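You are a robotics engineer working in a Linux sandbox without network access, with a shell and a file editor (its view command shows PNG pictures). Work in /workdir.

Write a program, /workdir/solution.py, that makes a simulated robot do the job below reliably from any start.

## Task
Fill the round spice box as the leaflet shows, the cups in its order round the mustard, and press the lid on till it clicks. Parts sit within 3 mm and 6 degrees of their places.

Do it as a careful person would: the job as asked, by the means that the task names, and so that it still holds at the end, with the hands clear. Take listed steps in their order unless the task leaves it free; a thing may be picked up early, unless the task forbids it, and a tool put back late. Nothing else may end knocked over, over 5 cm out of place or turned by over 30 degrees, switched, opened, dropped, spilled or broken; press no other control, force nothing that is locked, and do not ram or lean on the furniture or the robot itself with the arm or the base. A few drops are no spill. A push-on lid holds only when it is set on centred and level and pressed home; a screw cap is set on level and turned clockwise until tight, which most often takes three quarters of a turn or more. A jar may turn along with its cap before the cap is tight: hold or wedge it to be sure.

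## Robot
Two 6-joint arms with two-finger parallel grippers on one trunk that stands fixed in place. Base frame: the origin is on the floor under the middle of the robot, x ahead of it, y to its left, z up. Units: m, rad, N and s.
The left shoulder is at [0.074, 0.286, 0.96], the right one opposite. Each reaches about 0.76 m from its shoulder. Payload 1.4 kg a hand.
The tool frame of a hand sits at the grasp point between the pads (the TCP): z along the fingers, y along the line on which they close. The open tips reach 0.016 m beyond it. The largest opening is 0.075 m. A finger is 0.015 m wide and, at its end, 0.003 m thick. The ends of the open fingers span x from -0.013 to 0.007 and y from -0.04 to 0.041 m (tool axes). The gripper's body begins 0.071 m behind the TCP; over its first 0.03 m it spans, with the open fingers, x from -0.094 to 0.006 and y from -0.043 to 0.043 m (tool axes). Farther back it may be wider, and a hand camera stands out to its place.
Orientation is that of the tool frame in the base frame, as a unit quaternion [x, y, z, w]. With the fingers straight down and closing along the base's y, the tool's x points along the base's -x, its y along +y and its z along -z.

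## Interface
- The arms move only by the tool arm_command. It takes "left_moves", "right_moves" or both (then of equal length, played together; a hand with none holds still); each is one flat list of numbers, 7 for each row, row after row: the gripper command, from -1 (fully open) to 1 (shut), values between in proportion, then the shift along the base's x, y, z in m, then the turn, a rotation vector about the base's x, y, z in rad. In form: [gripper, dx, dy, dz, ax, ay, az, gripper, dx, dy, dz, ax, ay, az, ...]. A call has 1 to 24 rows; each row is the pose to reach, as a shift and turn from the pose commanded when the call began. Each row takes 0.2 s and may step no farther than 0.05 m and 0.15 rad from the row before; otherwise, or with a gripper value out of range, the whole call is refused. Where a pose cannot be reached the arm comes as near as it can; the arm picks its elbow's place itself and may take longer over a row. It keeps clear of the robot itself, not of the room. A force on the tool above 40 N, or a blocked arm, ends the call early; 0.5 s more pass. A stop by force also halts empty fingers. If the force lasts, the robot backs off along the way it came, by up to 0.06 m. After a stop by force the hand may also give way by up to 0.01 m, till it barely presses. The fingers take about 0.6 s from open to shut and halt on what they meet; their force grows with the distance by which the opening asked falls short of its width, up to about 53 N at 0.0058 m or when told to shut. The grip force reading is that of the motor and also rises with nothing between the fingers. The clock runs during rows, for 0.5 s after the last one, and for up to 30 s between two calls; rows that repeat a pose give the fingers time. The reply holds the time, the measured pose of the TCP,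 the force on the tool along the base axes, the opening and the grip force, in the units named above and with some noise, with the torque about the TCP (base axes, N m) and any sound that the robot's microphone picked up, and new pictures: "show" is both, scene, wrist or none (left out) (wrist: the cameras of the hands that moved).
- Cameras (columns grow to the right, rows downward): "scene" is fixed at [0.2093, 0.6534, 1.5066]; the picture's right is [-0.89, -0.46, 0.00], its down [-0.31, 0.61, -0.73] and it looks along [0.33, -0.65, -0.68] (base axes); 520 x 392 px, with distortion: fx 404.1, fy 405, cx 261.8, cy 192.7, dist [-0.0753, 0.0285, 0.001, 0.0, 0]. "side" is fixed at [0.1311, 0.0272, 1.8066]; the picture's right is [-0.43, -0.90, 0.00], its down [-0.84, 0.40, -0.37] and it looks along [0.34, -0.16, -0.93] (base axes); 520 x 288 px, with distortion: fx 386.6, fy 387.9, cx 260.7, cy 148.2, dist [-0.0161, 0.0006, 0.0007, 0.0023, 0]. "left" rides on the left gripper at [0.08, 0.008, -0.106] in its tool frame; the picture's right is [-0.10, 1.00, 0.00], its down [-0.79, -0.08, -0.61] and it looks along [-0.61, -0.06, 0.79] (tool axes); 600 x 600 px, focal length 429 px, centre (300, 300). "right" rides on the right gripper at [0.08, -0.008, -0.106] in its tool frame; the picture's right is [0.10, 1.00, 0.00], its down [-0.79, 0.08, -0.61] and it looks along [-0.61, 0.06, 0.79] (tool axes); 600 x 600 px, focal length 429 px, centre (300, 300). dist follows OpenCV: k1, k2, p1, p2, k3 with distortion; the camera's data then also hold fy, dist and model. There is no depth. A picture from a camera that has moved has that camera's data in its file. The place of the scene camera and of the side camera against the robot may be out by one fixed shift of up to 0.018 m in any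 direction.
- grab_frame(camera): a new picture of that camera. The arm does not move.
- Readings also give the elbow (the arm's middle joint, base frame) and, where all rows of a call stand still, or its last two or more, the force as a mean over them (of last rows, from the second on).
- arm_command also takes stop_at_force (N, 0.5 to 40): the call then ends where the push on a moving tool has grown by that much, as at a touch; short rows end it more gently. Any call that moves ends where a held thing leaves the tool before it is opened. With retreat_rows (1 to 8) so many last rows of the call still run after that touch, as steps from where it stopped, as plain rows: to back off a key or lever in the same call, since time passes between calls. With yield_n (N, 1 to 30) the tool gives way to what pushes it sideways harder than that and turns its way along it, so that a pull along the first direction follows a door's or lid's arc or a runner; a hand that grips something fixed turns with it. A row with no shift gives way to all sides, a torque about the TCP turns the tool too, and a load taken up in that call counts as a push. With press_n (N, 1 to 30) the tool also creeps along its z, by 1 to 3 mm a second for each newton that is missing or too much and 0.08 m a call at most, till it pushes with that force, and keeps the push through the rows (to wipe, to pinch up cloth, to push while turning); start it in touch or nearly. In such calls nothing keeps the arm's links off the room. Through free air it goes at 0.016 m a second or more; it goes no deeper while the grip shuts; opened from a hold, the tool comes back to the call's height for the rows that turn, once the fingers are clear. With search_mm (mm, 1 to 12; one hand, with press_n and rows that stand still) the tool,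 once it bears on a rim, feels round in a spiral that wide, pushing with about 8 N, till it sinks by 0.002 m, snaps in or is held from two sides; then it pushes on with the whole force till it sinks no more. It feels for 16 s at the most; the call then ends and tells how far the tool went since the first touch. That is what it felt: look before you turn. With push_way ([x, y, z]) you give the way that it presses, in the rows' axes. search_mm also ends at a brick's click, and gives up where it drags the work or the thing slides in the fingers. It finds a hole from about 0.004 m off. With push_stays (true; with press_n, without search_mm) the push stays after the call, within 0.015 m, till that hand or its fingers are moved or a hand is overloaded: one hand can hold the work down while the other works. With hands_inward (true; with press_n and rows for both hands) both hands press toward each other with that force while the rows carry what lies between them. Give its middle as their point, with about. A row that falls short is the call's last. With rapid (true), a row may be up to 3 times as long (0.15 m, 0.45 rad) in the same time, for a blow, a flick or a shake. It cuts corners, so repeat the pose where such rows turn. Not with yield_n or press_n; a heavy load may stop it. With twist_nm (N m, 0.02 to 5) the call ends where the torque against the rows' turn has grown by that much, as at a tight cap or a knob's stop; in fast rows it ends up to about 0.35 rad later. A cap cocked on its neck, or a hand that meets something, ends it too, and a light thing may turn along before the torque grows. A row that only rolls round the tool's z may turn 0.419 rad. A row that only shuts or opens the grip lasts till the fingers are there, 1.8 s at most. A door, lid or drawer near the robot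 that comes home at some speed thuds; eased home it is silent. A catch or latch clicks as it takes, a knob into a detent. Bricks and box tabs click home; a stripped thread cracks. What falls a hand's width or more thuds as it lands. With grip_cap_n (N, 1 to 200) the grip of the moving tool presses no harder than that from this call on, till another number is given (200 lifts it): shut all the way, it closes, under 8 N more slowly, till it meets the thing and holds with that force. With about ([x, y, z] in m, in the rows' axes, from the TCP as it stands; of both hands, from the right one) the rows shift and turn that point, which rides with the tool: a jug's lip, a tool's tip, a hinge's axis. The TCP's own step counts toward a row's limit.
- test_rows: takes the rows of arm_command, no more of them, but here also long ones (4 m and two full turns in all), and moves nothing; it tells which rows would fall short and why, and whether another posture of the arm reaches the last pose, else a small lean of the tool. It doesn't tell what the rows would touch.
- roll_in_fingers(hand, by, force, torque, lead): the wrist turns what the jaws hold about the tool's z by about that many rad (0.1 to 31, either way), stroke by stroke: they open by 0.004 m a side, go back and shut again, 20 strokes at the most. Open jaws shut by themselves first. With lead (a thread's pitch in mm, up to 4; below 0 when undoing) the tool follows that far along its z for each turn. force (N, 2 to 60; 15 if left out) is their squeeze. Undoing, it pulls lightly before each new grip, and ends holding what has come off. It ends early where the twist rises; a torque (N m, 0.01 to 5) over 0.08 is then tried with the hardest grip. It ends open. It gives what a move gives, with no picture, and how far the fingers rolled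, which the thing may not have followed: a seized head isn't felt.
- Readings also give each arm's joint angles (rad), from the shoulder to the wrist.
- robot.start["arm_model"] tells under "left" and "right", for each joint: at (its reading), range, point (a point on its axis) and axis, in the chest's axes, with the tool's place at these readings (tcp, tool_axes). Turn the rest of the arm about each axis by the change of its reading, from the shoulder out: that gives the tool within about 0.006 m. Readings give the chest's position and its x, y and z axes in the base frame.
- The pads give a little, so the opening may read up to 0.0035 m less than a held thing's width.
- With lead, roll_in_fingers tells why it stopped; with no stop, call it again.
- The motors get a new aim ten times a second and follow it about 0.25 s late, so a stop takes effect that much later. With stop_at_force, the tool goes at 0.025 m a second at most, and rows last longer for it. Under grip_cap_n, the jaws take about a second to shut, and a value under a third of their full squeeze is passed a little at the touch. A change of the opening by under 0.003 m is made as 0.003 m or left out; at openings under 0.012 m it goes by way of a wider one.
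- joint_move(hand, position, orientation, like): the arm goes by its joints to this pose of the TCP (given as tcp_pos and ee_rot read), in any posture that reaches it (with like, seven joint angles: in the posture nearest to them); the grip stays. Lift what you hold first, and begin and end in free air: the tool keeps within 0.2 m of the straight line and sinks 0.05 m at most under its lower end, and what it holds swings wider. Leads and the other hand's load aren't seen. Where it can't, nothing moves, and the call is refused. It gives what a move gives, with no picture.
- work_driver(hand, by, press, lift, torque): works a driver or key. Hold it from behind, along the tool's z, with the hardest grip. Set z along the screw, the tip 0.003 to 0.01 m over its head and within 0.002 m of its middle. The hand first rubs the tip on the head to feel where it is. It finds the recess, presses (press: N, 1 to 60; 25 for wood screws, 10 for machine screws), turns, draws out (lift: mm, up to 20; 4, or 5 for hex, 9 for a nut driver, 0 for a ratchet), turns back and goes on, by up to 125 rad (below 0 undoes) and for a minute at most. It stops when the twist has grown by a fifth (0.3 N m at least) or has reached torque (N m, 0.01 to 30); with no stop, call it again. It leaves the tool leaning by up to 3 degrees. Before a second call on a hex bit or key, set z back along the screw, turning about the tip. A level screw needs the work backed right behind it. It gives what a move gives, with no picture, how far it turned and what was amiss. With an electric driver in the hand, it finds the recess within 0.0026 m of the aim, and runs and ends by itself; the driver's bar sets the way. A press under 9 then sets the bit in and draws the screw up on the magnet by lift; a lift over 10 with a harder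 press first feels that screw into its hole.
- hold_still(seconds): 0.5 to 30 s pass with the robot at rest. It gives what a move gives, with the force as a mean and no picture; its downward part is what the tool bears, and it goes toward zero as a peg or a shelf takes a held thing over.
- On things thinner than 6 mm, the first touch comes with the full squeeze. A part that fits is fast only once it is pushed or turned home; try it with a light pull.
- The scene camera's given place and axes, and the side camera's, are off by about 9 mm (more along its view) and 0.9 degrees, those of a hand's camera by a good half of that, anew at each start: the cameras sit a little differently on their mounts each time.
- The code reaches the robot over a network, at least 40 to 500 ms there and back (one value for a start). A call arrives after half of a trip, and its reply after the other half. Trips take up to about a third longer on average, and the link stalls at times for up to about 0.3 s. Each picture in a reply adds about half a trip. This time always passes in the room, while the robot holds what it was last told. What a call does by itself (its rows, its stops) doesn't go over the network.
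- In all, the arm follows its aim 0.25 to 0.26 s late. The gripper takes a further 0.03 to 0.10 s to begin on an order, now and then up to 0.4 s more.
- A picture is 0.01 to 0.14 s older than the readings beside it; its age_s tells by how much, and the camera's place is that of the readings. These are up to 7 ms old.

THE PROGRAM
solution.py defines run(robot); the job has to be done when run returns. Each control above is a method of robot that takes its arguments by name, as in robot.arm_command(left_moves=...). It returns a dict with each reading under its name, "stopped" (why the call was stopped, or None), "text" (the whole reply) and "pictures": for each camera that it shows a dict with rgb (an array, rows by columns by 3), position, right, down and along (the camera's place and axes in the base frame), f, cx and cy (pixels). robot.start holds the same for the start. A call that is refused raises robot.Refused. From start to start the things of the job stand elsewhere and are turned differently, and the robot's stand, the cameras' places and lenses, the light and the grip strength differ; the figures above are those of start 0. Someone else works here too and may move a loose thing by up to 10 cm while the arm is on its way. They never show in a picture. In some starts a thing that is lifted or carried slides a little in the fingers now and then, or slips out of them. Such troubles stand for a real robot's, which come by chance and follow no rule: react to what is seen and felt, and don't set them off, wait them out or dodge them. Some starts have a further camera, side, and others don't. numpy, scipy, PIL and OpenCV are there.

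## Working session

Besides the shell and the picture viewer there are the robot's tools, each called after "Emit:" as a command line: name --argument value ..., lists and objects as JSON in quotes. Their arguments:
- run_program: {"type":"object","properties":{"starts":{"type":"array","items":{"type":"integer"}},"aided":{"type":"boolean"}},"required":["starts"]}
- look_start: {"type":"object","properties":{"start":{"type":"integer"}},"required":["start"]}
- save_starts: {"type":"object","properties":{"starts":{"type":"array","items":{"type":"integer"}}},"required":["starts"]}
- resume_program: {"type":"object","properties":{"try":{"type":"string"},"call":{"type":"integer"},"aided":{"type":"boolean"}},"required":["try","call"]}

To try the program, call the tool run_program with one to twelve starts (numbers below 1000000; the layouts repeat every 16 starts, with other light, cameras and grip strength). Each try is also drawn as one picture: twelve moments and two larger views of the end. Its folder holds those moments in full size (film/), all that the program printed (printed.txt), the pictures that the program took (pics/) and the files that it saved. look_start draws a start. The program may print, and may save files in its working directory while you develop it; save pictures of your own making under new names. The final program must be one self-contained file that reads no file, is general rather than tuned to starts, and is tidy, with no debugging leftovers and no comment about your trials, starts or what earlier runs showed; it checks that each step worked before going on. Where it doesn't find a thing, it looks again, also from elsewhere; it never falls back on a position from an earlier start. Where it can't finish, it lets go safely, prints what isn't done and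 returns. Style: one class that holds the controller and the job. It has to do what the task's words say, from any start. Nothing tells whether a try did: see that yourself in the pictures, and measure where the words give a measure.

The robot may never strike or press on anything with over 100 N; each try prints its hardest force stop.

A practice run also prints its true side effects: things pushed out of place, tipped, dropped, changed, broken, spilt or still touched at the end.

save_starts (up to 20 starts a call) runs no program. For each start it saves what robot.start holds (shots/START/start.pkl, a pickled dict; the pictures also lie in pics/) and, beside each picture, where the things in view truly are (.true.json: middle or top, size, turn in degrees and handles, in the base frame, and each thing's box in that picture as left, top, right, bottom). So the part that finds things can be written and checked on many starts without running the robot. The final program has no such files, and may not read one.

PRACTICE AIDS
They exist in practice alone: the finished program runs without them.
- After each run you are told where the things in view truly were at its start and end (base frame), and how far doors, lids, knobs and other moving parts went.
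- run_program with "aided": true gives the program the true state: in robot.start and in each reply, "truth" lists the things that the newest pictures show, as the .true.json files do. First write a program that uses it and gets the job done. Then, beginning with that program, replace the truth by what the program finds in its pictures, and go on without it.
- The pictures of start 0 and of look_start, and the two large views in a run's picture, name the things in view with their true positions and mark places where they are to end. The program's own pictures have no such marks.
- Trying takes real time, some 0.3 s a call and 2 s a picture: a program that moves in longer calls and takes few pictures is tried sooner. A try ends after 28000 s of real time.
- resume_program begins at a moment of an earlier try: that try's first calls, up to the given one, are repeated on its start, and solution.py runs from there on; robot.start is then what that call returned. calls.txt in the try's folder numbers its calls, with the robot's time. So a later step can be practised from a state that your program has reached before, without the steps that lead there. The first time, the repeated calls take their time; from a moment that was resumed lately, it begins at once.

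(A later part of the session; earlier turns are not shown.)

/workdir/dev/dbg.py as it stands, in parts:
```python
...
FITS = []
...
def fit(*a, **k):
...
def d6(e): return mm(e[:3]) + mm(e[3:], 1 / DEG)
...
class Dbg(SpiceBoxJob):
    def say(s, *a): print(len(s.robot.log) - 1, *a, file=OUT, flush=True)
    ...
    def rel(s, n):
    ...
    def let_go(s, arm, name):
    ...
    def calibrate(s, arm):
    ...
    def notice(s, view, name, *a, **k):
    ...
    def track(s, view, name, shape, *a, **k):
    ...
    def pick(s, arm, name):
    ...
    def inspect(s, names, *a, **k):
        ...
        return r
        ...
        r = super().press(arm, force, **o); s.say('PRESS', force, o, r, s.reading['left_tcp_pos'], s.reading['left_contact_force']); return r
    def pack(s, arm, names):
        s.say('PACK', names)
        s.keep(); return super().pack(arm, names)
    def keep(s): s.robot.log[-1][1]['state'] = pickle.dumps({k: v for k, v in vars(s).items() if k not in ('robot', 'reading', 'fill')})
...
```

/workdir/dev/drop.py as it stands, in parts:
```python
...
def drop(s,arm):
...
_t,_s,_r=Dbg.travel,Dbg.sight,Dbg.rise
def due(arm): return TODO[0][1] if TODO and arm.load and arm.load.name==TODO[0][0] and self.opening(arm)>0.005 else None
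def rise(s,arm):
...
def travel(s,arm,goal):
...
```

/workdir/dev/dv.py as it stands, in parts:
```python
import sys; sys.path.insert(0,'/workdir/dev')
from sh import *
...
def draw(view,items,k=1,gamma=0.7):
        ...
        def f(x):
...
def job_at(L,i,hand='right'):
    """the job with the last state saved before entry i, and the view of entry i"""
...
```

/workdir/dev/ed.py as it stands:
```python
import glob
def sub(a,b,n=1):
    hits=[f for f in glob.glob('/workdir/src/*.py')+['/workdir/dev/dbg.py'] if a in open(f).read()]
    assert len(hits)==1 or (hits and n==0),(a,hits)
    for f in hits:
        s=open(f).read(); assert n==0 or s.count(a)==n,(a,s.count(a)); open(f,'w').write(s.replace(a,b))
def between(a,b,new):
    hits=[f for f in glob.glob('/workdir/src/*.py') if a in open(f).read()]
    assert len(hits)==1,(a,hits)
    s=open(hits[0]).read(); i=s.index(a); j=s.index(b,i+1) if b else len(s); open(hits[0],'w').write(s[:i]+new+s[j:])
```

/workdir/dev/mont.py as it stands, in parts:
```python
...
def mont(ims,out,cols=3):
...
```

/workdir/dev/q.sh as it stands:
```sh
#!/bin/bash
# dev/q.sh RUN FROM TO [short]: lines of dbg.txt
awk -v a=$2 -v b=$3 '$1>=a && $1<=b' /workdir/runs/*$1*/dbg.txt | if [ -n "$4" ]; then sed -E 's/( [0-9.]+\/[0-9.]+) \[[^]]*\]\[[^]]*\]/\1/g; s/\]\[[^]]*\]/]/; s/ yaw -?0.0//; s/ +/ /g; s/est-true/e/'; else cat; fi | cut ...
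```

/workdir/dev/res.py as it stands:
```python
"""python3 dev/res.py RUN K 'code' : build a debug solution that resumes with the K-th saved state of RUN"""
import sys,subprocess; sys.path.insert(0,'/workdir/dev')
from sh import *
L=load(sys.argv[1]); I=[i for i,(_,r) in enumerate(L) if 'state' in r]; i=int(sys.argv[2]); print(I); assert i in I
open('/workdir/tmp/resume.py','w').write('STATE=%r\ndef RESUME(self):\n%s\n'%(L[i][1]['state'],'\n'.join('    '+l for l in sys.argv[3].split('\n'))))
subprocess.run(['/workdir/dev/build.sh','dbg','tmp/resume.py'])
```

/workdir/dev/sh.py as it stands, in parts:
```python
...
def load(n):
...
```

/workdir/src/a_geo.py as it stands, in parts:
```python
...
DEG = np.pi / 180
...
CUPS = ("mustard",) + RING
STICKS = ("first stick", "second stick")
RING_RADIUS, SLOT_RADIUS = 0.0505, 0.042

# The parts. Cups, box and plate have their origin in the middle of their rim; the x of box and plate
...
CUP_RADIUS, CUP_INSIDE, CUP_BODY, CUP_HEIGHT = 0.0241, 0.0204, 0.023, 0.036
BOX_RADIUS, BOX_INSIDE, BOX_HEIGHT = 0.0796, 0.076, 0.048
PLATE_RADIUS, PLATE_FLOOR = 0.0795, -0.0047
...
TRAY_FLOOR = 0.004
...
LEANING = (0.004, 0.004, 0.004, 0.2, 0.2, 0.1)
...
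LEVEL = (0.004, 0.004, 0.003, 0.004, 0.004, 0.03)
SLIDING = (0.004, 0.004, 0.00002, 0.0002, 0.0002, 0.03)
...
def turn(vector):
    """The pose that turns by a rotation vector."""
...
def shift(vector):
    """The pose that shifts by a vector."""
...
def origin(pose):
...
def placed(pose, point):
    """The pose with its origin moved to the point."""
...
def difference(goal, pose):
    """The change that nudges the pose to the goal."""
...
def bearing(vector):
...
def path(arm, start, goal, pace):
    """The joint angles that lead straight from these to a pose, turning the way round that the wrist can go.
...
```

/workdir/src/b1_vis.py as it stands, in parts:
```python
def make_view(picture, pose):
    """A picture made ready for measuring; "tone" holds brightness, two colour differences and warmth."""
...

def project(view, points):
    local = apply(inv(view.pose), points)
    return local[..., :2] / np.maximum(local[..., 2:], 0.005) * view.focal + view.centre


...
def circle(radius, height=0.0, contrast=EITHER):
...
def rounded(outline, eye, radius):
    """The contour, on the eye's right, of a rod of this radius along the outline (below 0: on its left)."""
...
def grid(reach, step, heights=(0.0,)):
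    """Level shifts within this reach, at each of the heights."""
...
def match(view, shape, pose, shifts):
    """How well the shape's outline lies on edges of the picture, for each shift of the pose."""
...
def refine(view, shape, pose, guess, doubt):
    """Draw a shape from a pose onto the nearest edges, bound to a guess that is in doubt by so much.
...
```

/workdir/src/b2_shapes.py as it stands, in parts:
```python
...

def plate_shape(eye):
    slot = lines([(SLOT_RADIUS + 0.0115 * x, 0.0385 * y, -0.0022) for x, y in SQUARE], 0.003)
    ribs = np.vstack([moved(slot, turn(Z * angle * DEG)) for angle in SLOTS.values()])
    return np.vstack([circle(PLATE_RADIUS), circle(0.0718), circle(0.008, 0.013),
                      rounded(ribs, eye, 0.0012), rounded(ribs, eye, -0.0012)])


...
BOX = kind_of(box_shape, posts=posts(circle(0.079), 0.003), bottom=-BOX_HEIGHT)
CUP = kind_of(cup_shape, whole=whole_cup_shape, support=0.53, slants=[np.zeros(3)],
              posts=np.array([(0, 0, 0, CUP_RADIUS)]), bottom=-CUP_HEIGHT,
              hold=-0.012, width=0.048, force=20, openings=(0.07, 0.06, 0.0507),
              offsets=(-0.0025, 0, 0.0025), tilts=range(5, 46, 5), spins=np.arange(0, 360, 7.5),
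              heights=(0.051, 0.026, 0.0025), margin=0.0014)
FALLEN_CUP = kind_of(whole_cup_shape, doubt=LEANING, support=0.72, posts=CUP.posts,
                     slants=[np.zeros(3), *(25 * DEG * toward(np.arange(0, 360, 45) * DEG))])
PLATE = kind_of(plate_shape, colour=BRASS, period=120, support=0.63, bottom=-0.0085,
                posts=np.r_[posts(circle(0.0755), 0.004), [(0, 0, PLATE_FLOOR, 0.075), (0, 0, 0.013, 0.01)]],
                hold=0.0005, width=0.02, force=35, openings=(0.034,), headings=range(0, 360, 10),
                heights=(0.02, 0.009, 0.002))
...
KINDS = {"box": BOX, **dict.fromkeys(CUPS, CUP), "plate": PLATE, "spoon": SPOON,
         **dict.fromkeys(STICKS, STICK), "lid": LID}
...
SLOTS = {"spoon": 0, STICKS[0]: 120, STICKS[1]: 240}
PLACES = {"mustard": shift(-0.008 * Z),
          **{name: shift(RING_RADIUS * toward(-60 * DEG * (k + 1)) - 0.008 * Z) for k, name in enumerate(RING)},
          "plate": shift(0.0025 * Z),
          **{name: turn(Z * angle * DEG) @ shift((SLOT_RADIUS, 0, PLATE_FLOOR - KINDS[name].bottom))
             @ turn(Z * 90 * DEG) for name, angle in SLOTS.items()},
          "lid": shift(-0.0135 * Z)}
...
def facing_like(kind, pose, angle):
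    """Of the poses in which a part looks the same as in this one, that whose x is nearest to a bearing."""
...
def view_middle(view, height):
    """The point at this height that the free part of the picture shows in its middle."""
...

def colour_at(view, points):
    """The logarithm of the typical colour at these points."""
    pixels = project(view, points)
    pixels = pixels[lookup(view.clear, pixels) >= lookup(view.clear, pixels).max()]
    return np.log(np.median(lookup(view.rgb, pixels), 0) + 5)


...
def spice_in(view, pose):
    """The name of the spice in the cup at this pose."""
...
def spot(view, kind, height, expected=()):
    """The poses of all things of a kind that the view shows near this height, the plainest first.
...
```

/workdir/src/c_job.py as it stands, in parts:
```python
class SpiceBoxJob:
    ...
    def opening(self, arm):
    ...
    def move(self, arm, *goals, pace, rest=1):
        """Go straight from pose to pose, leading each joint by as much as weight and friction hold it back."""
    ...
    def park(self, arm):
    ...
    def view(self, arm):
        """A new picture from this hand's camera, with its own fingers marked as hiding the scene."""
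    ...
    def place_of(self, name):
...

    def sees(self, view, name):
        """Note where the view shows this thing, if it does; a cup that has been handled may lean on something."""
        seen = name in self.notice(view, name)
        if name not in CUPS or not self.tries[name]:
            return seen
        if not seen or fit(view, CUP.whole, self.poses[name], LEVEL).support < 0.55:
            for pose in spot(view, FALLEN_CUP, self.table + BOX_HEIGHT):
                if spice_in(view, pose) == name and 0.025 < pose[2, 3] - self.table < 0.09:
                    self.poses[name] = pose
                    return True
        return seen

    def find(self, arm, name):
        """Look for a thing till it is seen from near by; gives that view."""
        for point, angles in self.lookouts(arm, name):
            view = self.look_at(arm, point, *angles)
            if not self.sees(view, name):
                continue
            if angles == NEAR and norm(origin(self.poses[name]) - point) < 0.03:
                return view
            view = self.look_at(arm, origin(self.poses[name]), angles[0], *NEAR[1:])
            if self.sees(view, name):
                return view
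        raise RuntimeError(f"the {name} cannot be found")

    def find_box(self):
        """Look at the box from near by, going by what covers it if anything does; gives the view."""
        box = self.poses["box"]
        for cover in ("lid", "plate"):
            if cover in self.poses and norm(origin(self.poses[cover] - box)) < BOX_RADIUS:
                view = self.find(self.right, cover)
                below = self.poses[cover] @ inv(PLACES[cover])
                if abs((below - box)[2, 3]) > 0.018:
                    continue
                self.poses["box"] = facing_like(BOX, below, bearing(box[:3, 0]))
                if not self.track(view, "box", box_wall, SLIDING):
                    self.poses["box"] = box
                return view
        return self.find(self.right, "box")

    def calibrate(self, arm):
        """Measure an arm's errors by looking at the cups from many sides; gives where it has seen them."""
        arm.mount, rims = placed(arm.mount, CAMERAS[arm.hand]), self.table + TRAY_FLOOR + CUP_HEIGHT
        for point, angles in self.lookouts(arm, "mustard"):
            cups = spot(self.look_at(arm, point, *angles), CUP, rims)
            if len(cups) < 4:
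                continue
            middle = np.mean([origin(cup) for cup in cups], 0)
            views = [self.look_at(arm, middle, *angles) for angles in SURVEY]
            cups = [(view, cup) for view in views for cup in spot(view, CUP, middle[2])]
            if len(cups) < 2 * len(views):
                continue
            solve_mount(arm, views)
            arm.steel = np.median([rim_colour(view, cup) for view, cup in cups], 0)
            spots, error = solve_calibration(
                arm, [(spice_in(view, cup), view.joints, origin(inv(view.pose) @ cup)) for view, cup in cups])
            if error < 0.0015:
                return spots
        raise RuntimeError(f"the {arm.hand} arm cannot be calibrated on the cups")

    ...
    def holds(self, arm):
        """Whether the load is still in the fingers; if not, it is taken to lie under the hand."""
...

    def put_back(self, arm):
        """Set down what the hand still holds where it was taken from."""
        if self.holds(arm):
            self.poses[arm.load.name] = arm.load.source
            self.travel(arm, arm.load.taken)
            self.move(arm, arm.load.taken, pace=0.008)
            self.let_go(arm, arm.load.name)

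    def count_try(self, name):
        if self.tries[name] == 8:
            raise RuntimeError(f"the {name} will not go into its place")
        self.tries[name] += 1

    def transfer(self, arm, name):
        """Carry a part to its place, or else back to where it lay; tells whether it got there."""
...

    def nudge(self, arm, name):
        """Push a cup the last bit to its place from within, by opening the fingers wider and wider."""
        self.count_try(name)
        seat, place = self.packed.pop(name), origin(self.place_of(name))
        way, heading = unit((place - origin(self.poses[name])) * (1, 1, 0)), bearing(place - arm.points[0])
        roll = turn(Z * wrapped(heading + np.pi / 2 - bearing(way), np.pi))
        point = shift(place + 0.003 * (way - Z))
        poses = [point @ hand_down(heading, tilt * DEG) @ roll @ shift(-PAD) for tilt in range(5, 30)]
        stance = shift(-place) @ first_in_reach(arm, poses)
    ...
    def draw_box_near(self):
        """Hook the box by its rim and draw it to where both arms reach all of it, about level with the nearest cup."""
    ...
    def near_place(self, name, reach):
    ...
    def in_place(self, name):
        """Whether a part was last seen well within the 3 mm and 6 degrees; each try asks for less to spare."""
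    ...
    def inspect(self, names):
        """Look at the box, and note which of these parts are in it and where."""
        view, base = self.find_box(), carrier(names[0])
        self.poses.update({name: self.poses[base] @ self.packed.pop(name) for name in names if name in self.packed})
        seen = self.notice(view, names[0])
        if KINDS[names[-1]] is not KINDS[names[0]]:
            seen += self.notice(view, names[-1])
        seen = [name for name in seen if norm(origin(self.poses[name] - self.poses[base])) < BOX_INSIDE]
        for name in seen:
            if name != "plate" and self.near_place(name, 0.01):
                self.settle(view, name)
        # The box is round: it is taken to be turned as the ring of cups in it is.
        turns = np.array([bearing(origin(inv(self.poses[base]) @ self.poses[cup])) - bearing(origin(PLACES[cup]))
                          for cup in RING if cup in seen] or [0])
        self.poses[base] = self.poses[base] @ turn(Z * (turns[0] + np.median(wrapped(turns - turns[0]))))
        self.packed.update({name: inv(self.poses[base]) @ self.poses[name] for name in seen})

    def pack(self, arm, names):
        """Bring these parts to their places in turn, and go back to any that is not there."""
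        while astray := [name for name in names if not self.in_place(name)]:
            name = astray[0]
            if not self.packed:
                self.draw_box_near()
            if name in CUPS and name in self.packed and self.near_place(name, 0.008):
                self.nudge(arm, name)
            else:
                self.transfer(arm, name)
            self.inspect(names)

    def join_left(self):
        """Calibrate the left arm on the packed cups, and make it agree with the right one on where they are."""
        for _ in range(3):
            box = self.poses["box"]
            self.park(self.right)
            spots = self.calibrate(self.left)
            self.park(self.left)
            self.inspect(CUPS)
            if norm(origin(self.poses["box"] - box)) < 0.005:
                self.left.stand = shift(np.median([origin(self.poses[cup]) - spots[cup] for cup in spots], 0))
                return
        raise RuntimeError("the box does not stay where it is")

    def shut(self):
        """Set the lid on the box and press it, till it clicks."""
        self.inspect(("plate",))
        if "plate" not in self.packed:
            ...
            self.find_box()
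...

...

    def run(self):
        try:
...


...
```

```bash
cd /workdir && d=$(ls -d runs/* | tail -1); echo $d; grep -E 'SHOT|END|!!' $d/dbg.txt | cut -c1-150; for s in 312 402 400; do grep -E "PACK \('plate|packed plate" runs/036_start$s/dbg.txt | cut -c1-30 | sed -n '1p;$p'; done
```

```text
runs/039_start412
34 SHOT plate right [-3.8 107.8 -33.9] ([0.425, 0.136, 0.782], 22)
36 SHOT plate right [-3.8 107.8 -33.9] ([0.425, 0.136, 0.782], 22)
38 SHOT plate right [-3.8 107.8 -33.9] ([0.425, 0.136, 0.782], 22)
42 SHOT plate left [-3.8 107.8 -33.9] ([0.425, 0.136, 0.782], 22)
44 SHOT plate left [-3.8 107.8 -33.9] ([0.425, 0.136, 0.782], 22)
46 SHOT plate left [-3.8 107.8 -33.9] ([0.425, 0.136, 0.782], 22)
68 SHOT lid right [118.8 265.2 -43.3] ([0.543, 0.28, 0.773], 0)
71 SHOT lid right [118.8 265.2 -43.3] ([0.543, 0.28, 0.773], 0)
74 SHOT lid right [118.8 265.2 -43.3] ([0.543, 0.28, 0.773], 0)
78 SHOT lid left [118.8 265.2 -43.3] ([0.543, 0.28, 0.773], 0)
80 SHOT lid left [118.8 265.2 -43.3] ([0.543, 0.28, 0.773], 0)
82 SHOT lid left [118.8 265.2 -43.3] ([0.543, 0.28, 0.773], 0)
85 END real 208 s, sim 1048 s {'chilli': 2, 'fennel': 2, 'spoon': 0, 'first stick': 0, 'second stick': 0, 'lid': 0}
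353 PACK ('plate',)
557   packed plate False [-0.2
320 PACK ('plate',)
478   packed plate True [-0.8 
306 PACK ('plate',)
480   packed plate True [-0.7 
```

```bash
cd /workdir && python3 dev/drop.py 36_400 480 "[('lid',0.7)]" "$(cat tmp/lean.txt)
self.transfer(self.left,'lid'); shots('lid')" | tail -1
```

```text
[45, 78, 108, 138, 166, 195, 221, 245, 273, 302, 306, 350, 401, 442, 478, 480]
```

Emit:
resume_program --try "036_start400" --call 480 --aided true

```text
start 400: the program ran to its end; ended at 1178 s after 43 calls; force stops 0; side effects: none; picture: runs/040_start400/film.png
truly, at the start (base frame, m): round spice box middle [0.57, -0.033, 0.764], turned -90.0 degrees; mustard cup middle [0.492, -0.33, 0.762], turned -91.0 degrees; turmeric cup middle [0.408, -0.229, 0.762], turned -91.0 degrees; chilli powder cup middle [0.493, -0.23, 0.762], turned -91.0 degrees; urad dal cup middle [0.578, -0.231, 0.762], turned -91.0 degrees; cumin cup middle [0.406, -0.429, 0.762], turned -91.0 degrees; fennel cup middle [0.491, -0.43, 0.762], turned -91.0 degrees; chana dal cup middle [0.407, -0.329, 0.762], turned -91.0 degrees; inner plate middle [0.441, 0.182, 0.755], turned -88.0 degrees; cinnamon stick middle [0.563, -0.306, 0.751], turned -91.0 degrees; cinnamon stick middle [0.562, -0.396, 0.751], turned -91.0 degrees; little spice spoon middle [0.622, -0.407, 0.754], turned -91.0 degrees; spice box lid middle [0.589, 0.321, 0.773], turned -88.0 degrees; blue tray middle [0.518, 0.254, 0.747], turned -88.0 degrees; navy tray middle [0.517, -0.33, 0.747], turned -91.0 degrees; dishcloth middle [0.556, -0.647, 0.759], its own corners [[0.514, -0.624, 0.741], [0.511, -0.703, 0.747], [0.653, -0.694, 0.742], [0.7, -0.572, 0.741]], 27%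 lying open
truly, at the end (base frame, m): round spice box middle [0.425, -0.028, 0.764], turned -88.0 degrees; mustard cup middle [0.424, -0.028, 0.762], turned -54.0 degrees; turmeric cup middle [0.461, 0.007, 0.762], turned -84.0 degrees; chilli powder cup middle [0.414, 0.021, 0.762], turned -8.0 degrees; urad dal cup middle [0.377, -0.014, 0.762], turned -106.0 degrees; cumin cup middle [0.389, -0.063, 0.762], turned -26.0 degrees; fennel cup middle [0.436, -0.078, 0.762], turned 13.0 degrees; chana dal cup middle [0.473, -0.042, 0.762], turned -114.0 degrees; inner plate middle [0.425, -0.027, 0.792], turned -47.0 degrees; cinnamon stick middle [0.415, 0.012, 0.792], turned -166.0 degrees; cinnamon stick middle [0.465, -0.043, 0.792], turned 73.0 degrees; little spice spoon middle [0.394, -0.055, 0.789], turned -49.0 degrees; spice box lid middle [0.469, 0.078, 0.8], turned -122.0 degrees; navy tray middle [0.517, -0.33, 0.747], turned -91.0 degrees; blue tray middle [0.518, 0.254, 0.747], turned -88.0 degrees; dishcloth middle [0.556, -0.647, 0.759], its own corners [[0.514, -0.624, 0.741], [0.511, -0.703, 0.747], [0.653, -0.694, 0.742], [0.7, -0.572, 0.741]], 27% lying open
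```

```bash
cd /workdir && python3 dev/drop.py 36_402 320 "[('plate',0.8)]" "$(cat tmp/lean.txt)
self.transfer(self.left,'plate'); shots('plate')" | tail -1
```

```text
[45, 96, 125, 154, 180, 208, 235, 266, 290, 316, 320, 364, 406, 449, 476, 478, 535]
```

Emit:
resume_program --try "036_start402" --call 320 --aided true

```text
start 402: the program ran to its end; ended at 805 s after 50 calls; force stops 0; side effects: none; picture: runs/041_start402/film.png
truly, at the start (base frame, m): round spice box middle [0.55, 0.004, 0.764], turned -74.0 degrees; mustard cup middle [0.495, -0.28, 0.762], turned -90.0 degrees; turmeric cup middle [0.41, -0.18, 0.762], turned -90.0 degrees; chilli powder cup middle [0.495, -0.18, 0.762], turned -90.0 degrees; urad dal cup middle [0.58, -0.18, 0.762], turned -90.0 degrees; cumin cup middle [0.41, -0.38, 0.762], turned -90.0 degrees; fennel cup middle [0.495, -0.38, 0.762], turned -90.0 degrees; chana dal cup middle [0.41, -0.28, 0.762], turned -90.0 degrees; inner plate middle [0.436, 0.258, 0.755], turned -93.0 degrees; cinnamon stick middle [0.565, -0.255, 0.751], turned -90.0 degrees; cinnamon stick middle [0.565, -0.345, 0.751], turned -90.0 degrees; little spice spoon middle [0.625, -0.355, 0.754], turned -90.0 degrees; spice box lid middle [0.595, 0.383, 0.773], turned -93.0 degrees; dishcloth middle [0.556, -0.597, 0.759], its own corners [[0.514, -0.574, 0.741], [0.511, -0.653, 0.747], [0.653, -0.644, 0.742], [0.7, -0.522, 0.741]], 27% lying open; blue tray middle [0.519, 0.322, 0.747], turned -93.0 degrees; navy tray middle [0.52, -0.28, 0.747], turned -90.0 degrees
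truly, at the end (base frame, m): round spice box middle [0.412, 0.01, 0.764], turned -77.0 degrees; mustard cup middle [0.411, 0.009, 0.762], turned -57.0 degrees; turmeric cup middle [0.444, 0.047, 0.762], turned -80.0 degrees; chilli powder cup middle [0.396, 0.058, 0.762], turned -12.0 degrees; urad dal cup middle [0.362, 0.021, 0.762], turned -110.0 degrees; cumin cup middle [0.378, -0.028, 0.762], turned -35.0 degrees; fennel cup middle [0.428, -0.038, 0.762], turned 11.0 degrees; chana dal cup middle [0.461, -0.001, 0.762], turned 55.0 degrees; inner plate middle [0.418, 0.06, 0.799], turned -51.0 degrees; cinnamon stick middle [0.565, -0.255, 0.751], turned -90.0 degrees; cinnamon stick middle [0.565, -0.345, 0.751], turned -90.0 degrees; little spice spoon middle [0.625, -0.355, 0.754], turned -90.0 degrees; spice box lid middle [0.595, 0.383, 0.773], turned -93.0 degrees; blue tray middle [0.519, 0.322, 0.747], turned -93.0 degrees; navy tray middle [0.52, -0.28, 0.747], turned -90.0 degrees; dishcloth middle [0.556, -0.597, 0.759], its own corners [[0.514, -0.574, 0.741], [0.511, -0.653, 0.747], [0.653, -0.644, 0.742], [0.7, -0.522, 0.741]], 27% lying open
```

```bash
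cd /workdir && grep -E 'SHOT.*left' runs/04[01]*/dbg.txt | cut -c1-130 | sed -n '1p;4p'; cat > tmp/e4.py <<'E'
import sys; sys.path.insert(0,'/workdir/dev')
from ed import *
sub("def project(view, points):",'''def reduced(view, factor):
    """The view with fewer pixels, in which a fit draws in from farther off."""
    picture = {key: view.picture[key] / factor for key in ("f", "cx", "cy")}
    picture["rgb"] = cv2.resize(view.rgb, None, fx=1 / factor, fy=1 / factor, interpolation=cv2.INTER_AREA)
    return SimpleNamespace(**{**vars(make_view(picture, view.pose)), "clear": view.clear[::factor, ::factor]})


def project(view, points):''')
sub("def plate_shape(eye):",'''def bare_plate_shape(eye):
    return np.vstack([circle(PLATE_RADIUS), circle(0.0718), circle(0.008, 0.013)])


def plate_shape(eye):''')
sub("""    return np.vstack([circle(PLATE_RADIUS), circle(0.0718), circle(0.008, 0.013),
                      rounded(ribs,""","""    return np.vstack([bare_plate_shape(eye), rounded(ribs,""")
sub("def colour_at(view, points):",'''def fit_leaning(view, kind, point):
    """The best fit of a plate or lid that lies at any slant near this point, sought from coarse to fine."""
    coarse, finer = reduced(view, 4), reduced(view, 2)
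    bare = bare_plate_shape if kind is PLATE else kind.shape
    shifts, fits = grid(0.06, 0.004, np.arange(-3, 4) * 0.009), []
    for slant in grid(0.45, 0.15):
        pose = shift(point) @ turn(slant)
        pose = shift(shifts[match(coarse, lambda eye: bare(eye)[::3], pose, shifts).argmax()]) @ pose
        pose = refine(coarse, bare, pose, pose, LEANING).pose
        pose = max((pose @ turn(Z * angle * DEG) for angle in range(0, kind.period, 6)),
                   key=lambda turned: match(coarse, kind.shape, turned, np.zeros((1, 3))))
        fits.append(refine(finer, kind.shape, pose, pose, LEANING))
    best = sorted(fits, key=lambda found: -found.support * min(found.seen, 0.75))[:6]
    return max((fit(view, kind.shape, found.pose, LEANING) for found in best), key=lambda found: found.support)


def colour_at(view, points):''')
E
python3 tmp/e4.py; cat > tmp/lt.py <<'E'
exec(open('/workdir/dev/dv.py').read())
import time,re
np.set_printoptions(precision=0); ims=[]
for run in sys.argv[1:]:
    L=load(run); d=glob.glob('/workdir/runs/0%s_start%s/dbg.txt'%tuple(run.split('_')))[0]
    for n,l in enumerate([l for l in open(d) if 'SHOT' in l]):
        i,_,name,h=l.split()[:4]; j,v=job_at(L,int(i),h); k=KINDS[name]
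        p=np.r_[j.poses[name][:2,3],j.table+0.03]; t=time.time(); f=fit_leaning(v,k,p); t=time.time()-t
        o='lid' if name=='plate' else 'plate'; g=fit_leaning(v,KINDS[o],p)
        print(run,i,name,h[0],'%.2f/%.2f'%(f.support,f.seen),origin(f.pose-j.poses['box'])*1000,f.pose[:2,2]/DEG,'%.1fs'%t,'other %.2f/%.2f'%(g.support,g.seen),'notice',name in j.notice(v,name),flush=True)
        if n in(0,3): ims.append(draw(v,[(k.shape,f.pose)],0.8)[:352])
mont(ims,'/workdir/tmp/a.png',3)
E
python3 tmp/lt.py 39_412 40_400 41_402 2>&1 | cut -c1-150
```

```text
runs/040_start400/dbg.txt:34 SHOT lid left [47.2 100.5 -47.2] ([0.469, 0.078, 0.8], 20)
runs/041_start402/dbg.txt:42 SHOT plate left [4.8 48.2 -36.0] ([0.418, 0.06, 0.799], 0)
39_412 34 plate r 0.84/0.97 [ -3. 122.  -4.] [ 0. 21.] 4.5s other 0.55/0.90 notice False
39_412 36 plate r 0.77/1.00 [ -1. 119.  -3.] [ 1. 20.] 4.6s other 0.59/0.83 notice False
39_412 38 plate r 0.85/1.00 [ -3. 122.  -4.] [-0. 21.] 5.0s other 0.51/1.00 notice False
39_412 42 plate l 0.93/0.98 [ -4. 123.  -5.] [ 0. 22.] 4.7s other 0.58/0.96 notice False
39_412 44 plate l 0.90/0.99 [ -4. 123.  -4.] [ 1. 22.] 4.5s other 0.51/0.99 notice False
39_412 46 plate l 0.83/0.99 [ -3. 124.  -4.] [-0. 21.] 4.9s other 0.75/0.97 notice False
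39_412 68 lid r 0.92/0.89 [113. 269. -40.] [-0. -2.] 3.6s other 0.55/0.94 notice True
39_412 71 lid r 0.93/0.87 [115. 268. -39.] [ 0. -2.] 3.8s other 0.48/0.82 notice True
39_412 74 lid r 0.91/0.89 [114. 269. -40.] [-1. -1.] 4.2s other 0.39/0.96 notice True
39_412 78 lid l 0.93/0.93 [116. 264. -42.] [-0. -0.] 3.9s other 0.28/0.90 notice True
39_412 80 lid l 0.93/0.98 [116. 264. -42.] [-0. -1.] 3.9s other 0.26/0.99 notice True
39_412 82 lid l 0.91/0.98 [116. 267. -42.] [-0.  0.] 3.9s other 0.27/0.99 notice True
40_400 26 lid r 0.76/0.87 [ 43.  96. -12.] [ 6. 17.] 3.5s other 0.38/0.81 notice False
40_400 28 lid r 0.85/0.86 [ 44.  95. -12.] [ 7. 17.] 3.7s other 0.41/0.97 notice False
40_400 30 lid r 0.91/0.85 [ 44.  95. -12.] [ 6. 18.] 4.3s other 0.33/0.98 notice False
40_400 34 lid l 0.89/0.92 [ 39.  93. -15.] [ 7. 19.] 3.8s other 0.27/0.86 notice False
40_400 36 lid l 0.91/0.93 [ 39.  94. -15.] [ 7. 19.] 4.0s other 0.26/0.96 notice False
40_400 39 lid l 0.91/0.92 [ 39.  94. -14.] [ 7. 19.] 3.7s other 0.26/0.98 notice False
41_402 35 plate r 0.88/0.95 [ 8. 49. 12.] [ 0. -1.] 4.7s other 0.57/0.94 notice True
41_402 37 plate r 0.93/0.98 [10. 47. 12.] [ 0. -1.] 4.0s other 0.55/0.98 notice True
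41_402 39 plate r 0.88/0.98 [ 8. 49. 12.] [-0. -1.] 4.3s other 0.54/0.95 notice True
41_402 42 plate l 0.84/0.95 [ 5. 48. 10.] [0. 0.] 4.4s other 0.61/0.93 notice True
41_402 44 plate l 0.87/0.97 [ 7. 49. 11.] [-0. -1.] 5.1s other 0.69/0.97 notice True
41_402 46 plate l 0.84/0.98 [ 5. 48.  9.] [1. 1.] 4.9s other 0.62/0.97 notice True
```

View /workdir/tmp/a.png

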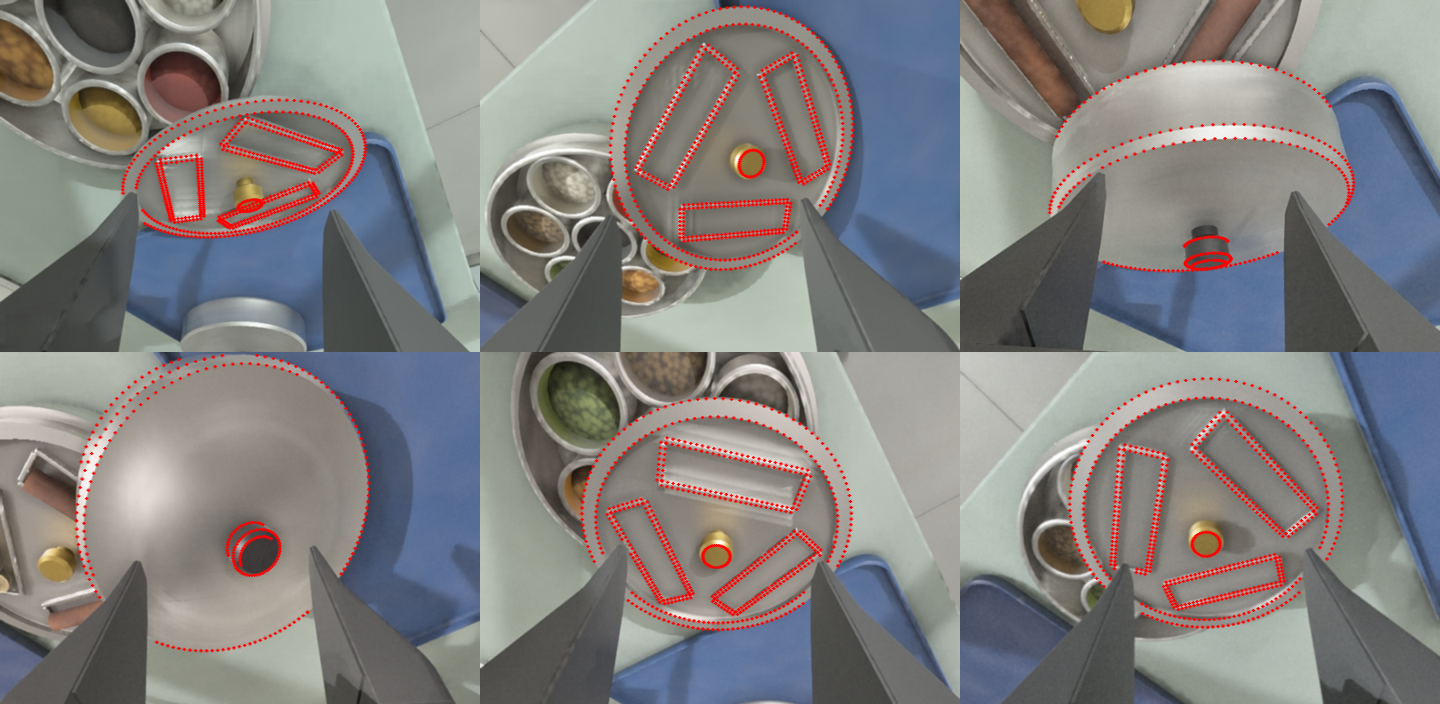

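```bash
cd /workdir && cat > tmp/e5.py <<'E'
import sys; sys.path.insert(0,'/workdir/dev')
from ed import *
sub('''def fit_leaning(view, kind, point):
    """The best fit of a plate or lid that lies at any slant near this point, sought from coarse to fine."""''',
'''def fit_leaning(view, kind, height):
    """The best fit of a plate or lid at any slant in the middle of the view, sought from coarse to fine."""''')
sub("grid(0.06, 0.004, np.arange(-3, 4) * 0.009)","grid(0.07, 0.004, np.arange(-3, 4) * 0.009)")
sub("pose = shift(point) @ turn(slant)","pose = shift(view_middle(view, height)) @ turn(slant)")
between("    def sees(self, view, name):","    def find(self, arm, name):",'''    def sees(self, view, name):
        """Note where the view shows this thing, if it does; once it has been handled, it may lean on something."""
        kind, seen = KINDS[name], name in self.notice(view, name)
        if not self.tries.get(name):
            return seen
        if kind is CUP and (not seen or fit(view, CUP.whole, self.poses[name], LEVEL).support < 0.55):
            for pose in spot(view, FALLEN_CUP, self.table + BOX_HEIGHT):
                if spice_in(view, pose) == name and 0.025 < pose[2, 3] - self.table < 0.09:
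                    self.poses[name] = pose
                    return True
        if name in COVERS and not seen:
            found = fit_leaning(view, kind, self.table + 0.03)
            if found.support > kind.support + 0.04 and found.seen > 0.75:
                self.poses[name] = facing_like(kind, found.pose, bearing(self.poses[name][:3, 0]))
                return True
        return seen

''')
between("    def find_box(self):","    def calibrate(self, arm):",'''    def on_box(self, cover):
        return cover in self.poses and norm(origin(self.poses[cover] - self.poses["box"])) < 2 * BOX_RADIUS

    def find_box(self):
        """Look at the box from near by, going by the plate if that is on it; gives the view."""
        if not self.on_box("plate"):
            return self.find(self.right, "box")
        box, view = self.poses["box"], self.find(self.right, "plate")
        self.poses["box"] = facing_like(BOX, self.poses["plate"] @ inv(PLACES["plate"]), bearing(box[:3, 0]))
        if abs((self.poses["box"] - box)[2, 3]) > 0.018 or not self.track(view, "box", box_wall, SLIDING):
            self.poses["box"] = box
        self.packed["plate"] = inv(self.poses["box"]) @ self.poses["plate"]
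        return view

''')
between("    def put_back(self, arm):","    def count_try(",'''    def put_back(self, arm):
        """Set down what the hand still holds where it was taken from."""
        if self.holds(arm):
            self.travel(arm, arm.load.taken)
        if self.holds(arm):
            self.poses[arm.load.name] = arm.load.source
            self.move(arm, arm.load.taken, pace=0.008)
            self.let_go(arm, arm.load.name)

''')
sub("    def nudge(self, arm, name):",'''    def lay_aside(self, arm, name, point):
        """If the plate or lid lies on the box or leans on it, take it off and lay it down at this point."""
        self.park(self.right)
        self.packed.pop(name, None)
        self.find(arm, name)
        while self.on_box(name):
            self.count_try(name)
            if self.pick(arm, name):
                arm.load.source = placed(self.place_of(name), point + 0.002 * Z)
                arm.load.taken = arm.load.source @ inv(arm.load.held)
                self.put_back(arm)
            self.find(arm, name)
        self.park(arm)

    def nudge(self, arm, name):''')
between("    def pack(self, arm, names):","    def join_left(",'''    def pack(self, names):
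        """Bring these parts to their places in turn, and go back to any that is not there."""
        while astray := [name for name in names if not self.in_place(name)]:
            name = astray[0]
            if not self.packed:
                self.draw_box_near()
            if name in CUPS and name in self.packed and self.near_place(name, 0.008):
                self.nudge(self.right, name)
            else:
                self.transfer(self.right, name)
            self.inspect(names)

''')
between("    def shut(self):","    def run(self):",'''    def cover(self, name, contents):
        """Set the plate or the lid on the box. After a failed try it is laid aside, and the contents are checked."""
        source = origin(self.poses[name])
        while True:
            if self.transfer(self.left, name):
                self.packed[name] = PLACES[name]
                if name == "plate":
                    self.find_box()
            if self.in_place(name):
                return
            self.lay_aside(self.left, name, source)
            self.inspect(contents)
            self.pack(contents)

    def fill(self):
        self.park(self.left)
        self.table = min(rim[2] for rim in self.calibrate(self.right).values()) - CUP_HEIGHT - TRAY_FLOOR
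        for name in CUPS + ("box",):
            if name not in self.poses:
                self.find(self.right, name)
        self.pack(CUPS)
        self.join_left()
        self.park(self.right)
        for name in COVERS:
            self.find(self.left, name)
        self.cover("plate", CUPS)
        self.pack(tuple(SLOTS))
        self.cover("lid", tuple(SLOTS))

''')
sub('''            if name != "plate" and self.near_place(name, 0.01):''','''            if self.near_place(name, 0.01):''')
sub('STICKS = ("first stick", "second stick")\n','STICKS = ("first stick", "second stick")\nCOVERS = ("lid", "plate")\n')
sub("""    def pack(s, arm, names):
        s.say('PACK', names)
        s.keep(); return super().pack(arm, names)""","""    def pack(s, names):
        s.say('PACK', names)
        s.keep(); return super().pack(names)
    def cover(s, name, contents):
        s.say('COVER', name)
        s.keep(); return super().cover(name, contents)
    def lay_aside(s, arm, name, p):
        s.say('ASIDE', name); return super().lay_aside(arm, name, p)
    def find_box(s):
        v = super().find_box(); n = 'plate'
        if n in s.packed: s.say('  plate', s.in_place(n), d6(difference(facing_like(KINDS[n], s.packed[n], 0), PLACES[n])), 'wall %.2f/%.2f' % (FITS[-1].support, FITS[-1].seen), s.rel(n))
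        return v""")
E
python3 tmp/e5.py && python3 dev/drop.py 36_400 480 "[('lid',0.7),('lid',0.0),('lid',0.88)]" "
_a=Dbg.lay_aside
def aside(s,*a):
    keep=TODO[:]; TODO.clear(); _a(s,*a); TODO.extend(k for k in keep if k[1])
Dbg.lay_aside=aside
self.cover('lid',tuple(SLOTS))" | tail -1
```

```text
[45, 78, 108, 138, 166, 195, 221, 245, 273, 302, 306, 350, 401, 442, 478, 480]
```

Emit:
resume_program --try "036_start400" --call 480

```text
start 400: the program ran to its end; ended at 1640 s after 247 calls; force stops 0; side effects: none; picture: runs/042_start400/film.png
truly, at the start (base frame, m): round spice box middle [0.57, -0.033, 0.764], turned -90.0 degrees; mustard cup middle [0.492, -0.33, 0.762], turned -91.0 degrees; turmeric cup middle [0.408, -0.229, 0.762], turned -91.0 degrees; chilli powder cup middle [0.493, -0.23, 0.762], turned -91.0 degrees; urad dal cup middle [0.578, -0.231, 0.762], turned -91.0 degrees; cumin cup middle [0.406, -0.429, 0.762], turned -91.0 degrees; fennel cup middle [0.491, -0.43, 0.762], turned -91.0 degrees; chana dal cup middle [0.407, -0.329, 0.762], turned -91.0 degrees; inner plate middle [0.441, 0.182, 0.755], turned -88.0 degrees; cinnamon stick middle [0.563, -0.306, 0.751], turned -91.0 degrees; cinnamon stick middle [0.562, -0.396, 0.751], turned -91.0 degrees; little spice spoon middle [0.622, -0.407, 0.754], turned -91.0 degrees; spice box lid middle [0.589, 0.321, 0.773], turned -88.0 degrees; blue tray middle [0.518, 0.254, 0.747], turned -88.0 degrees; navy tray middle [0.517, -0.33, 0.747], turned -91.0 degrees; dishcloth middle [0.556, -0.647, 0.759], its own corners [[0.514, -0.624, 0.741], [0.511, -0.703, 0.747], [0.653, -0.694, 0.742], [0.7, -0.572, 0.741]], 27% lying open
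truly, at the end (base frame, m): round spice box middle [0.437, -0.039, 0.764], turned -87.0 degrees; inner plate middle [0.436, -0.039, 0.792], turned -47.0 degrees; cinnamon stick middle [0.427, 0.002, 0.792], turned -167.0 degrees; little spice spoon middle [0.406, -0.067, 0.789], turned -49.0 degrees; spice box lid middle [0.437, -0.039, 0.803], turned 104.0 degrees; blue tray middle [0.518, 0.254, 0.747], turned -88.0 degrees; navy tray middle [0.517, -0.33, 0.747], turned -91.0 degrees; dishcloth middle [0.556, -0.647, 0.759], its own corners [[0.514, -0.624, 0.741], [0.511, -0.703, 0.747], [0.653, -0.694, 0.742], [0.7, -0.572, 0.741]], 27% lying open
```

```bash
cd /workdir && d=$(ls -d runs/* | tail -1); echo $d; dev/q.sh ${d#runs/} 0 999 s | grep -v ' at \[\|fingers\|plan\|notice.*True\|TOUCH' | cut -c1-110 | head -60
```

```text
runs/042_start400
0 COVER lid
3 PICK lid try 1 [587.2 312.8 741.9] t 1096.4
20 DROP ('lid', 0.7)
24 ASIDE lid
27 notice lid 0 False 0.38 0.37 0.34 0.32 0.27
30 notice lid 0 False 0.47 0.41 0.40 0.39 0.39 0.34 0.34
30 PICK lid try 2 [452.8 62.8 773.4] t 1156.9
57 plate True [-0.5 -0.5 -0.0] wall 0.76/1.00 
57 packed spoon True [-0.2 -0.6 -0.0] 
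57 packed first stick False [1.9 4.8 0.1] 
57 packed second stick False [4.8 0.3 0.0] 
57 PACK ('spoon', 'first stick', 'second stick')
59 PICK first stick try 2 [464.2 -50.6 792.7] t 1239.7
93 plate True [-0.1 -0.5 -0.0] wall 0.76/1.00 
93 packed spoon True [-0.2 -0.6 -0.0] 
93 packed first stick True [-0.3 0.4 0.0] 
93 packed second stick False [4.8 0.3 0.0] 
95 PICK second stick try 2 [408.4 6.3 794.3] t 1303.3
125 plate True [0.3 -0.6 -0.0] wall 0.83/1.00 
125 packed spoon True [-0.1 -0.6 -0.0] 
125 packed first stick True [-0.2 0.4 0.0] 
125 packed second stick True [-0.2 0.2 0.0] 
128 PICK lid try 3 [585.3 312.4 741.4] t 1369.8
147 DROP ('lid', 0.88)
151 ASIDE lid
154 notice lid 0 False 0.36 0.35 0.34 0.30 0.28 0.27 0.27
157 notice lid 0 False 0.44 0.38 0.37 0.37 0.36 0.33 0.33
157 PICK lid try 4 [435.5 -0.8 780.7] t 1436.7
182 plate True [0.6 -1.0 -0.0] wall 0.81/1.00 
182 packed spoon True [-0.4 -0.5 -0.0] 
182 packed first stick False [0.6 4.2 0.1] 
182 packed second stick True [-0.3 0.3 0.0] 
182 PACK ('spoon', 'first stick', 'second stick')
184 PICK first stick try 3 [464.3 -49.0 792.0] t 1516.9
208 plate True [0.6 -0.9 -0.0] wall 0.80/1.00 
208 packed spoon True [-0.3 -0.5 -0.0] 
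208 packed first stick True [0.3 -0.8 -0.0] 
208 packed second stick True [-0.3 0.2 -0.0] 
211 PICK lid try 5 [587.2 312.4 741.7] t 1577.5
238 !! None ['heard: snap'] F [-4.6, 4.0, 22.3] op 0.0253
238 PRESS 28 {} True [0.4337, -0.0314, 0.83] [-4.6, 4.0, 22.3]
239 PRESS 1 {} False [0.4337, -0.0313, 0.8315] [-3.1, 2.0, 4.9]
246 END real 626 s, sim 1640 s {'urad dal': 2, 'first stick': 3, 'second stick': 2, 'lid': 5}
```

```bash
cd /workdir && python3 - <<'E'
s=open('/workdir/dev/drop.py').read()
s=s.replace("and self.opening(arm)>0.005 else","and self.opening(arm)>0.005 and 'put_back' not in [f.name for f in traceback.extract_stack()] else")
open('/workdir/dev/drop.py','w').write(s)
E
python3 dev/drop.py 36_402 320 "[('plate',0.55),('plate',0.8),('spoon',0.55),('first stick',0.5),('second stick',0.9)]" "self.park(self.right); self.find(self.left,'plate'); self.cover('plate',CUPS); self.pack(tuple(SLOTS))" | tail -1
```

```text
[45, 96, 125, 154, 180, 208, 235, 266, 290, 316, 320, 364, 406, 449, 476, 478, 535]
```

Emit:
resume_program --try "036_start402" --call 320

```text
start 402: the program ran to its end; ended at 1131 s after 190 calls; force stops 0; side effects: none; picture: runs/043_start402/film.png
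truly, at the start (base frame, m): round spice box middle [0.55, 0.004, 0.764], turned -74.0 degrees; mustard cup middle [0.495, -0.28, 0.762], turned -90.0 degrees; turmeric cup middle [0.41, -0.18, 0.762], turned -90.0 degrees; chilli powder cup middle [0.495, -0.18, 0.762], turned -90.0 degrees; urad dal cup middle [0.58, -0.18, 0.762], turned -90.0 degrees; cumin cup middle [0.41, -0.38, 0.762], turned -90.0 degrees; fennel cup middle [0.495, -0.38, 0.762], turned -90.0 degrees; chana dal cup middle [0.41, -0.28, 0.762], turned -90.0 degrees; inner plate middle [0.436, 0.258, 0.755], turned -93.0 degrees; cinnamon stick middle [0.565, -0.255, 0.751], turned -90.0 degrees; cinnamon stick middle [0.565, -0.345, 0.751], turned -90.0 degrees; little spice spoon middle [0.625, -0.355, 0.754], turned -90.0 degrees; spice box lid middle [0.595, 0.383, 0.773], turned -93.0 degrees; dishcloth middle [0.556, -0.597, 0.759], its own corners [[0.514, -0.574, 0.741], [0.511, -0.653, 0.747], [0.653, -0.644, 0.742], [0.7, -0.522, 0.741]], 27% lying open; blue tray middle [0.519, 0.322, 0.747], turned -93.0 degrees; navy tray middle [0.52, -0.28, 0.747], turned -90.0 degrees
truly, at the end (base frame, m): round spice box middle [0.412, 0.008, 0.764], turned -78.0 degrees; turmeric cup middle [0.445, 0.044, 0.762], turned -80.0 degrees; urad dal cup middle [0.362, 0.019, 0.762], turned -111.0 degrees; cumin cup middle [0.378, -0.03, 0.762], turned -35.0 degrees; fennel cup middle [0.428, -0.041, 0.762], turned 11.0 degrees; chana dal cup middle [0.461, -0.004, 0.762], turned 54.0 degrees; inner plate middle [0.415, 0.058, 0.799], turned -41.0 degrees; cinnamon stick middle [0.565, -0.255, 0.751], turned -90.0 degrees; cinnamon stick middle [0.565, -0.345, 0.751], turned -90.0 degrees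; little spice spoon middle [0.625, -0.355, 0.754], turned -90.0 degrees; spice box lid middle [0.595, 0.383, 0.773], turned -93.0 degrees; blue tray middle [0.519, 0.322, 0.747], turned -93.0 degrees; navy tray middle [0.52, -0.28, 0.747], turned -90.0 degrees; dishcloth middle [0.556, -0.597, 0.759], its own corners [[0.514, -0.574, 0.741], [0.511, -0.653, 0.747], [0.653, -0.644, 0.742], [0.7, -0.522, 0.741]], 27% lying open
Stopped: the plate will not go into its place. Not done: plate, spoon, first stick, second stick, lid
```

```bash
cd /workdir && d=$(ls -d runs/* | tail -1); echo $d; dev/q.sh ${d#runs/} 0 999 s | grep -v ' at \[\|fingers\|plan\|notice.*True\|TOUCH\|packed.*True' | cut -c1-110 | head -60
```

```text
runs/043_start402
3 notice plate 0 False 0.31 0.31 0.30 0.30 0.28
5 notice plate 0 False 0.35 0.29
7 notice plate 0 False 0.32 0.30 0.25
10 notice plate 0 False 0.33 0.32 0.32 0.31 0.31 0.29
14 COVER plate
17 PICK plate try 1 [434.3 252.6 757.0] t 736.8
35 DROP ('plate', 0.55)
39 ASIDE plate
42 PICK plate try 2 [421.4 123.0 749.8] t 788.2
45 LOST plate 0.40/0.87
45 LOST plate 0.44/0.86
45 STEER FAILED
48 PICK plate try 3 [421.8 124.6 748.9] t 811.8
51 LOST plate 0.41/0.88
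51 LOST plate 0.43/0.88
51 STEER FAILED
54 PICK plate try 4 [421.7 124.3 749.6] t 835.3
57 LOST plate 0.44/0.88
57 LOST plate 0.45/0.87
57 STEER FAILED
60 PICK plate try 5 [421.8 124.1 750.0] t 858.0
97 STEER FAILED
101 PICK plate try 6 [422.1 125.5 753.8] t 915.6
104 LOST plate 0.43/0.85
138 STEER FAILED
142 notice plate 0 False 0.56 0.56 0.51 0.48 0.47 0.47 0.41
142 PICK plate try 7 [421.4 129.9 783.5] t 975.1
162 PACK ('mustard', 'urad dal', 'chilli', 'turmeric', 'chana dal', 'fennel', 'cumin')
165 PICK plate try 8 [434.6 249.6 756.7] t 1048.7
178 DROP ('plate', 0.8)
182 ASIDE plate
189 END real 524 s, sim 1131 s {'mustard': 2, 'plate': 8, 'spoon': 0, 'first stick': 0, 'second stick': 0, 'li
```

```bash
cd /workdir && dev/q.sh 043_start402 42 42 | head -1; python3 -c "
import sys; sys.path.insert(0,'dev')
from ed import *
sub('if name in COVERS and not seen:','if name in COVERS and not (seen and name in self.packed):')" && python3 dev/drop.py 36_402 320 "[('plate',0.55),('plate',0.8),('spoon',0.55),('first stick',0.5),('second stick',0.9)]" "self.park(self.right); self.find(self.left,'plate'); self.cover('plate',CUPS); self.pack(tuple(SLOTS))" | tail -1
```

```text
42 notice plate 1 True 0.54 0.52 0.50 0.46 0.41 0.39 0.38
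[45, 96, 125, 154, 180, 208, 235, 266, 290, 316, 320, 364, 406, 449, 476, 478, 535]
```

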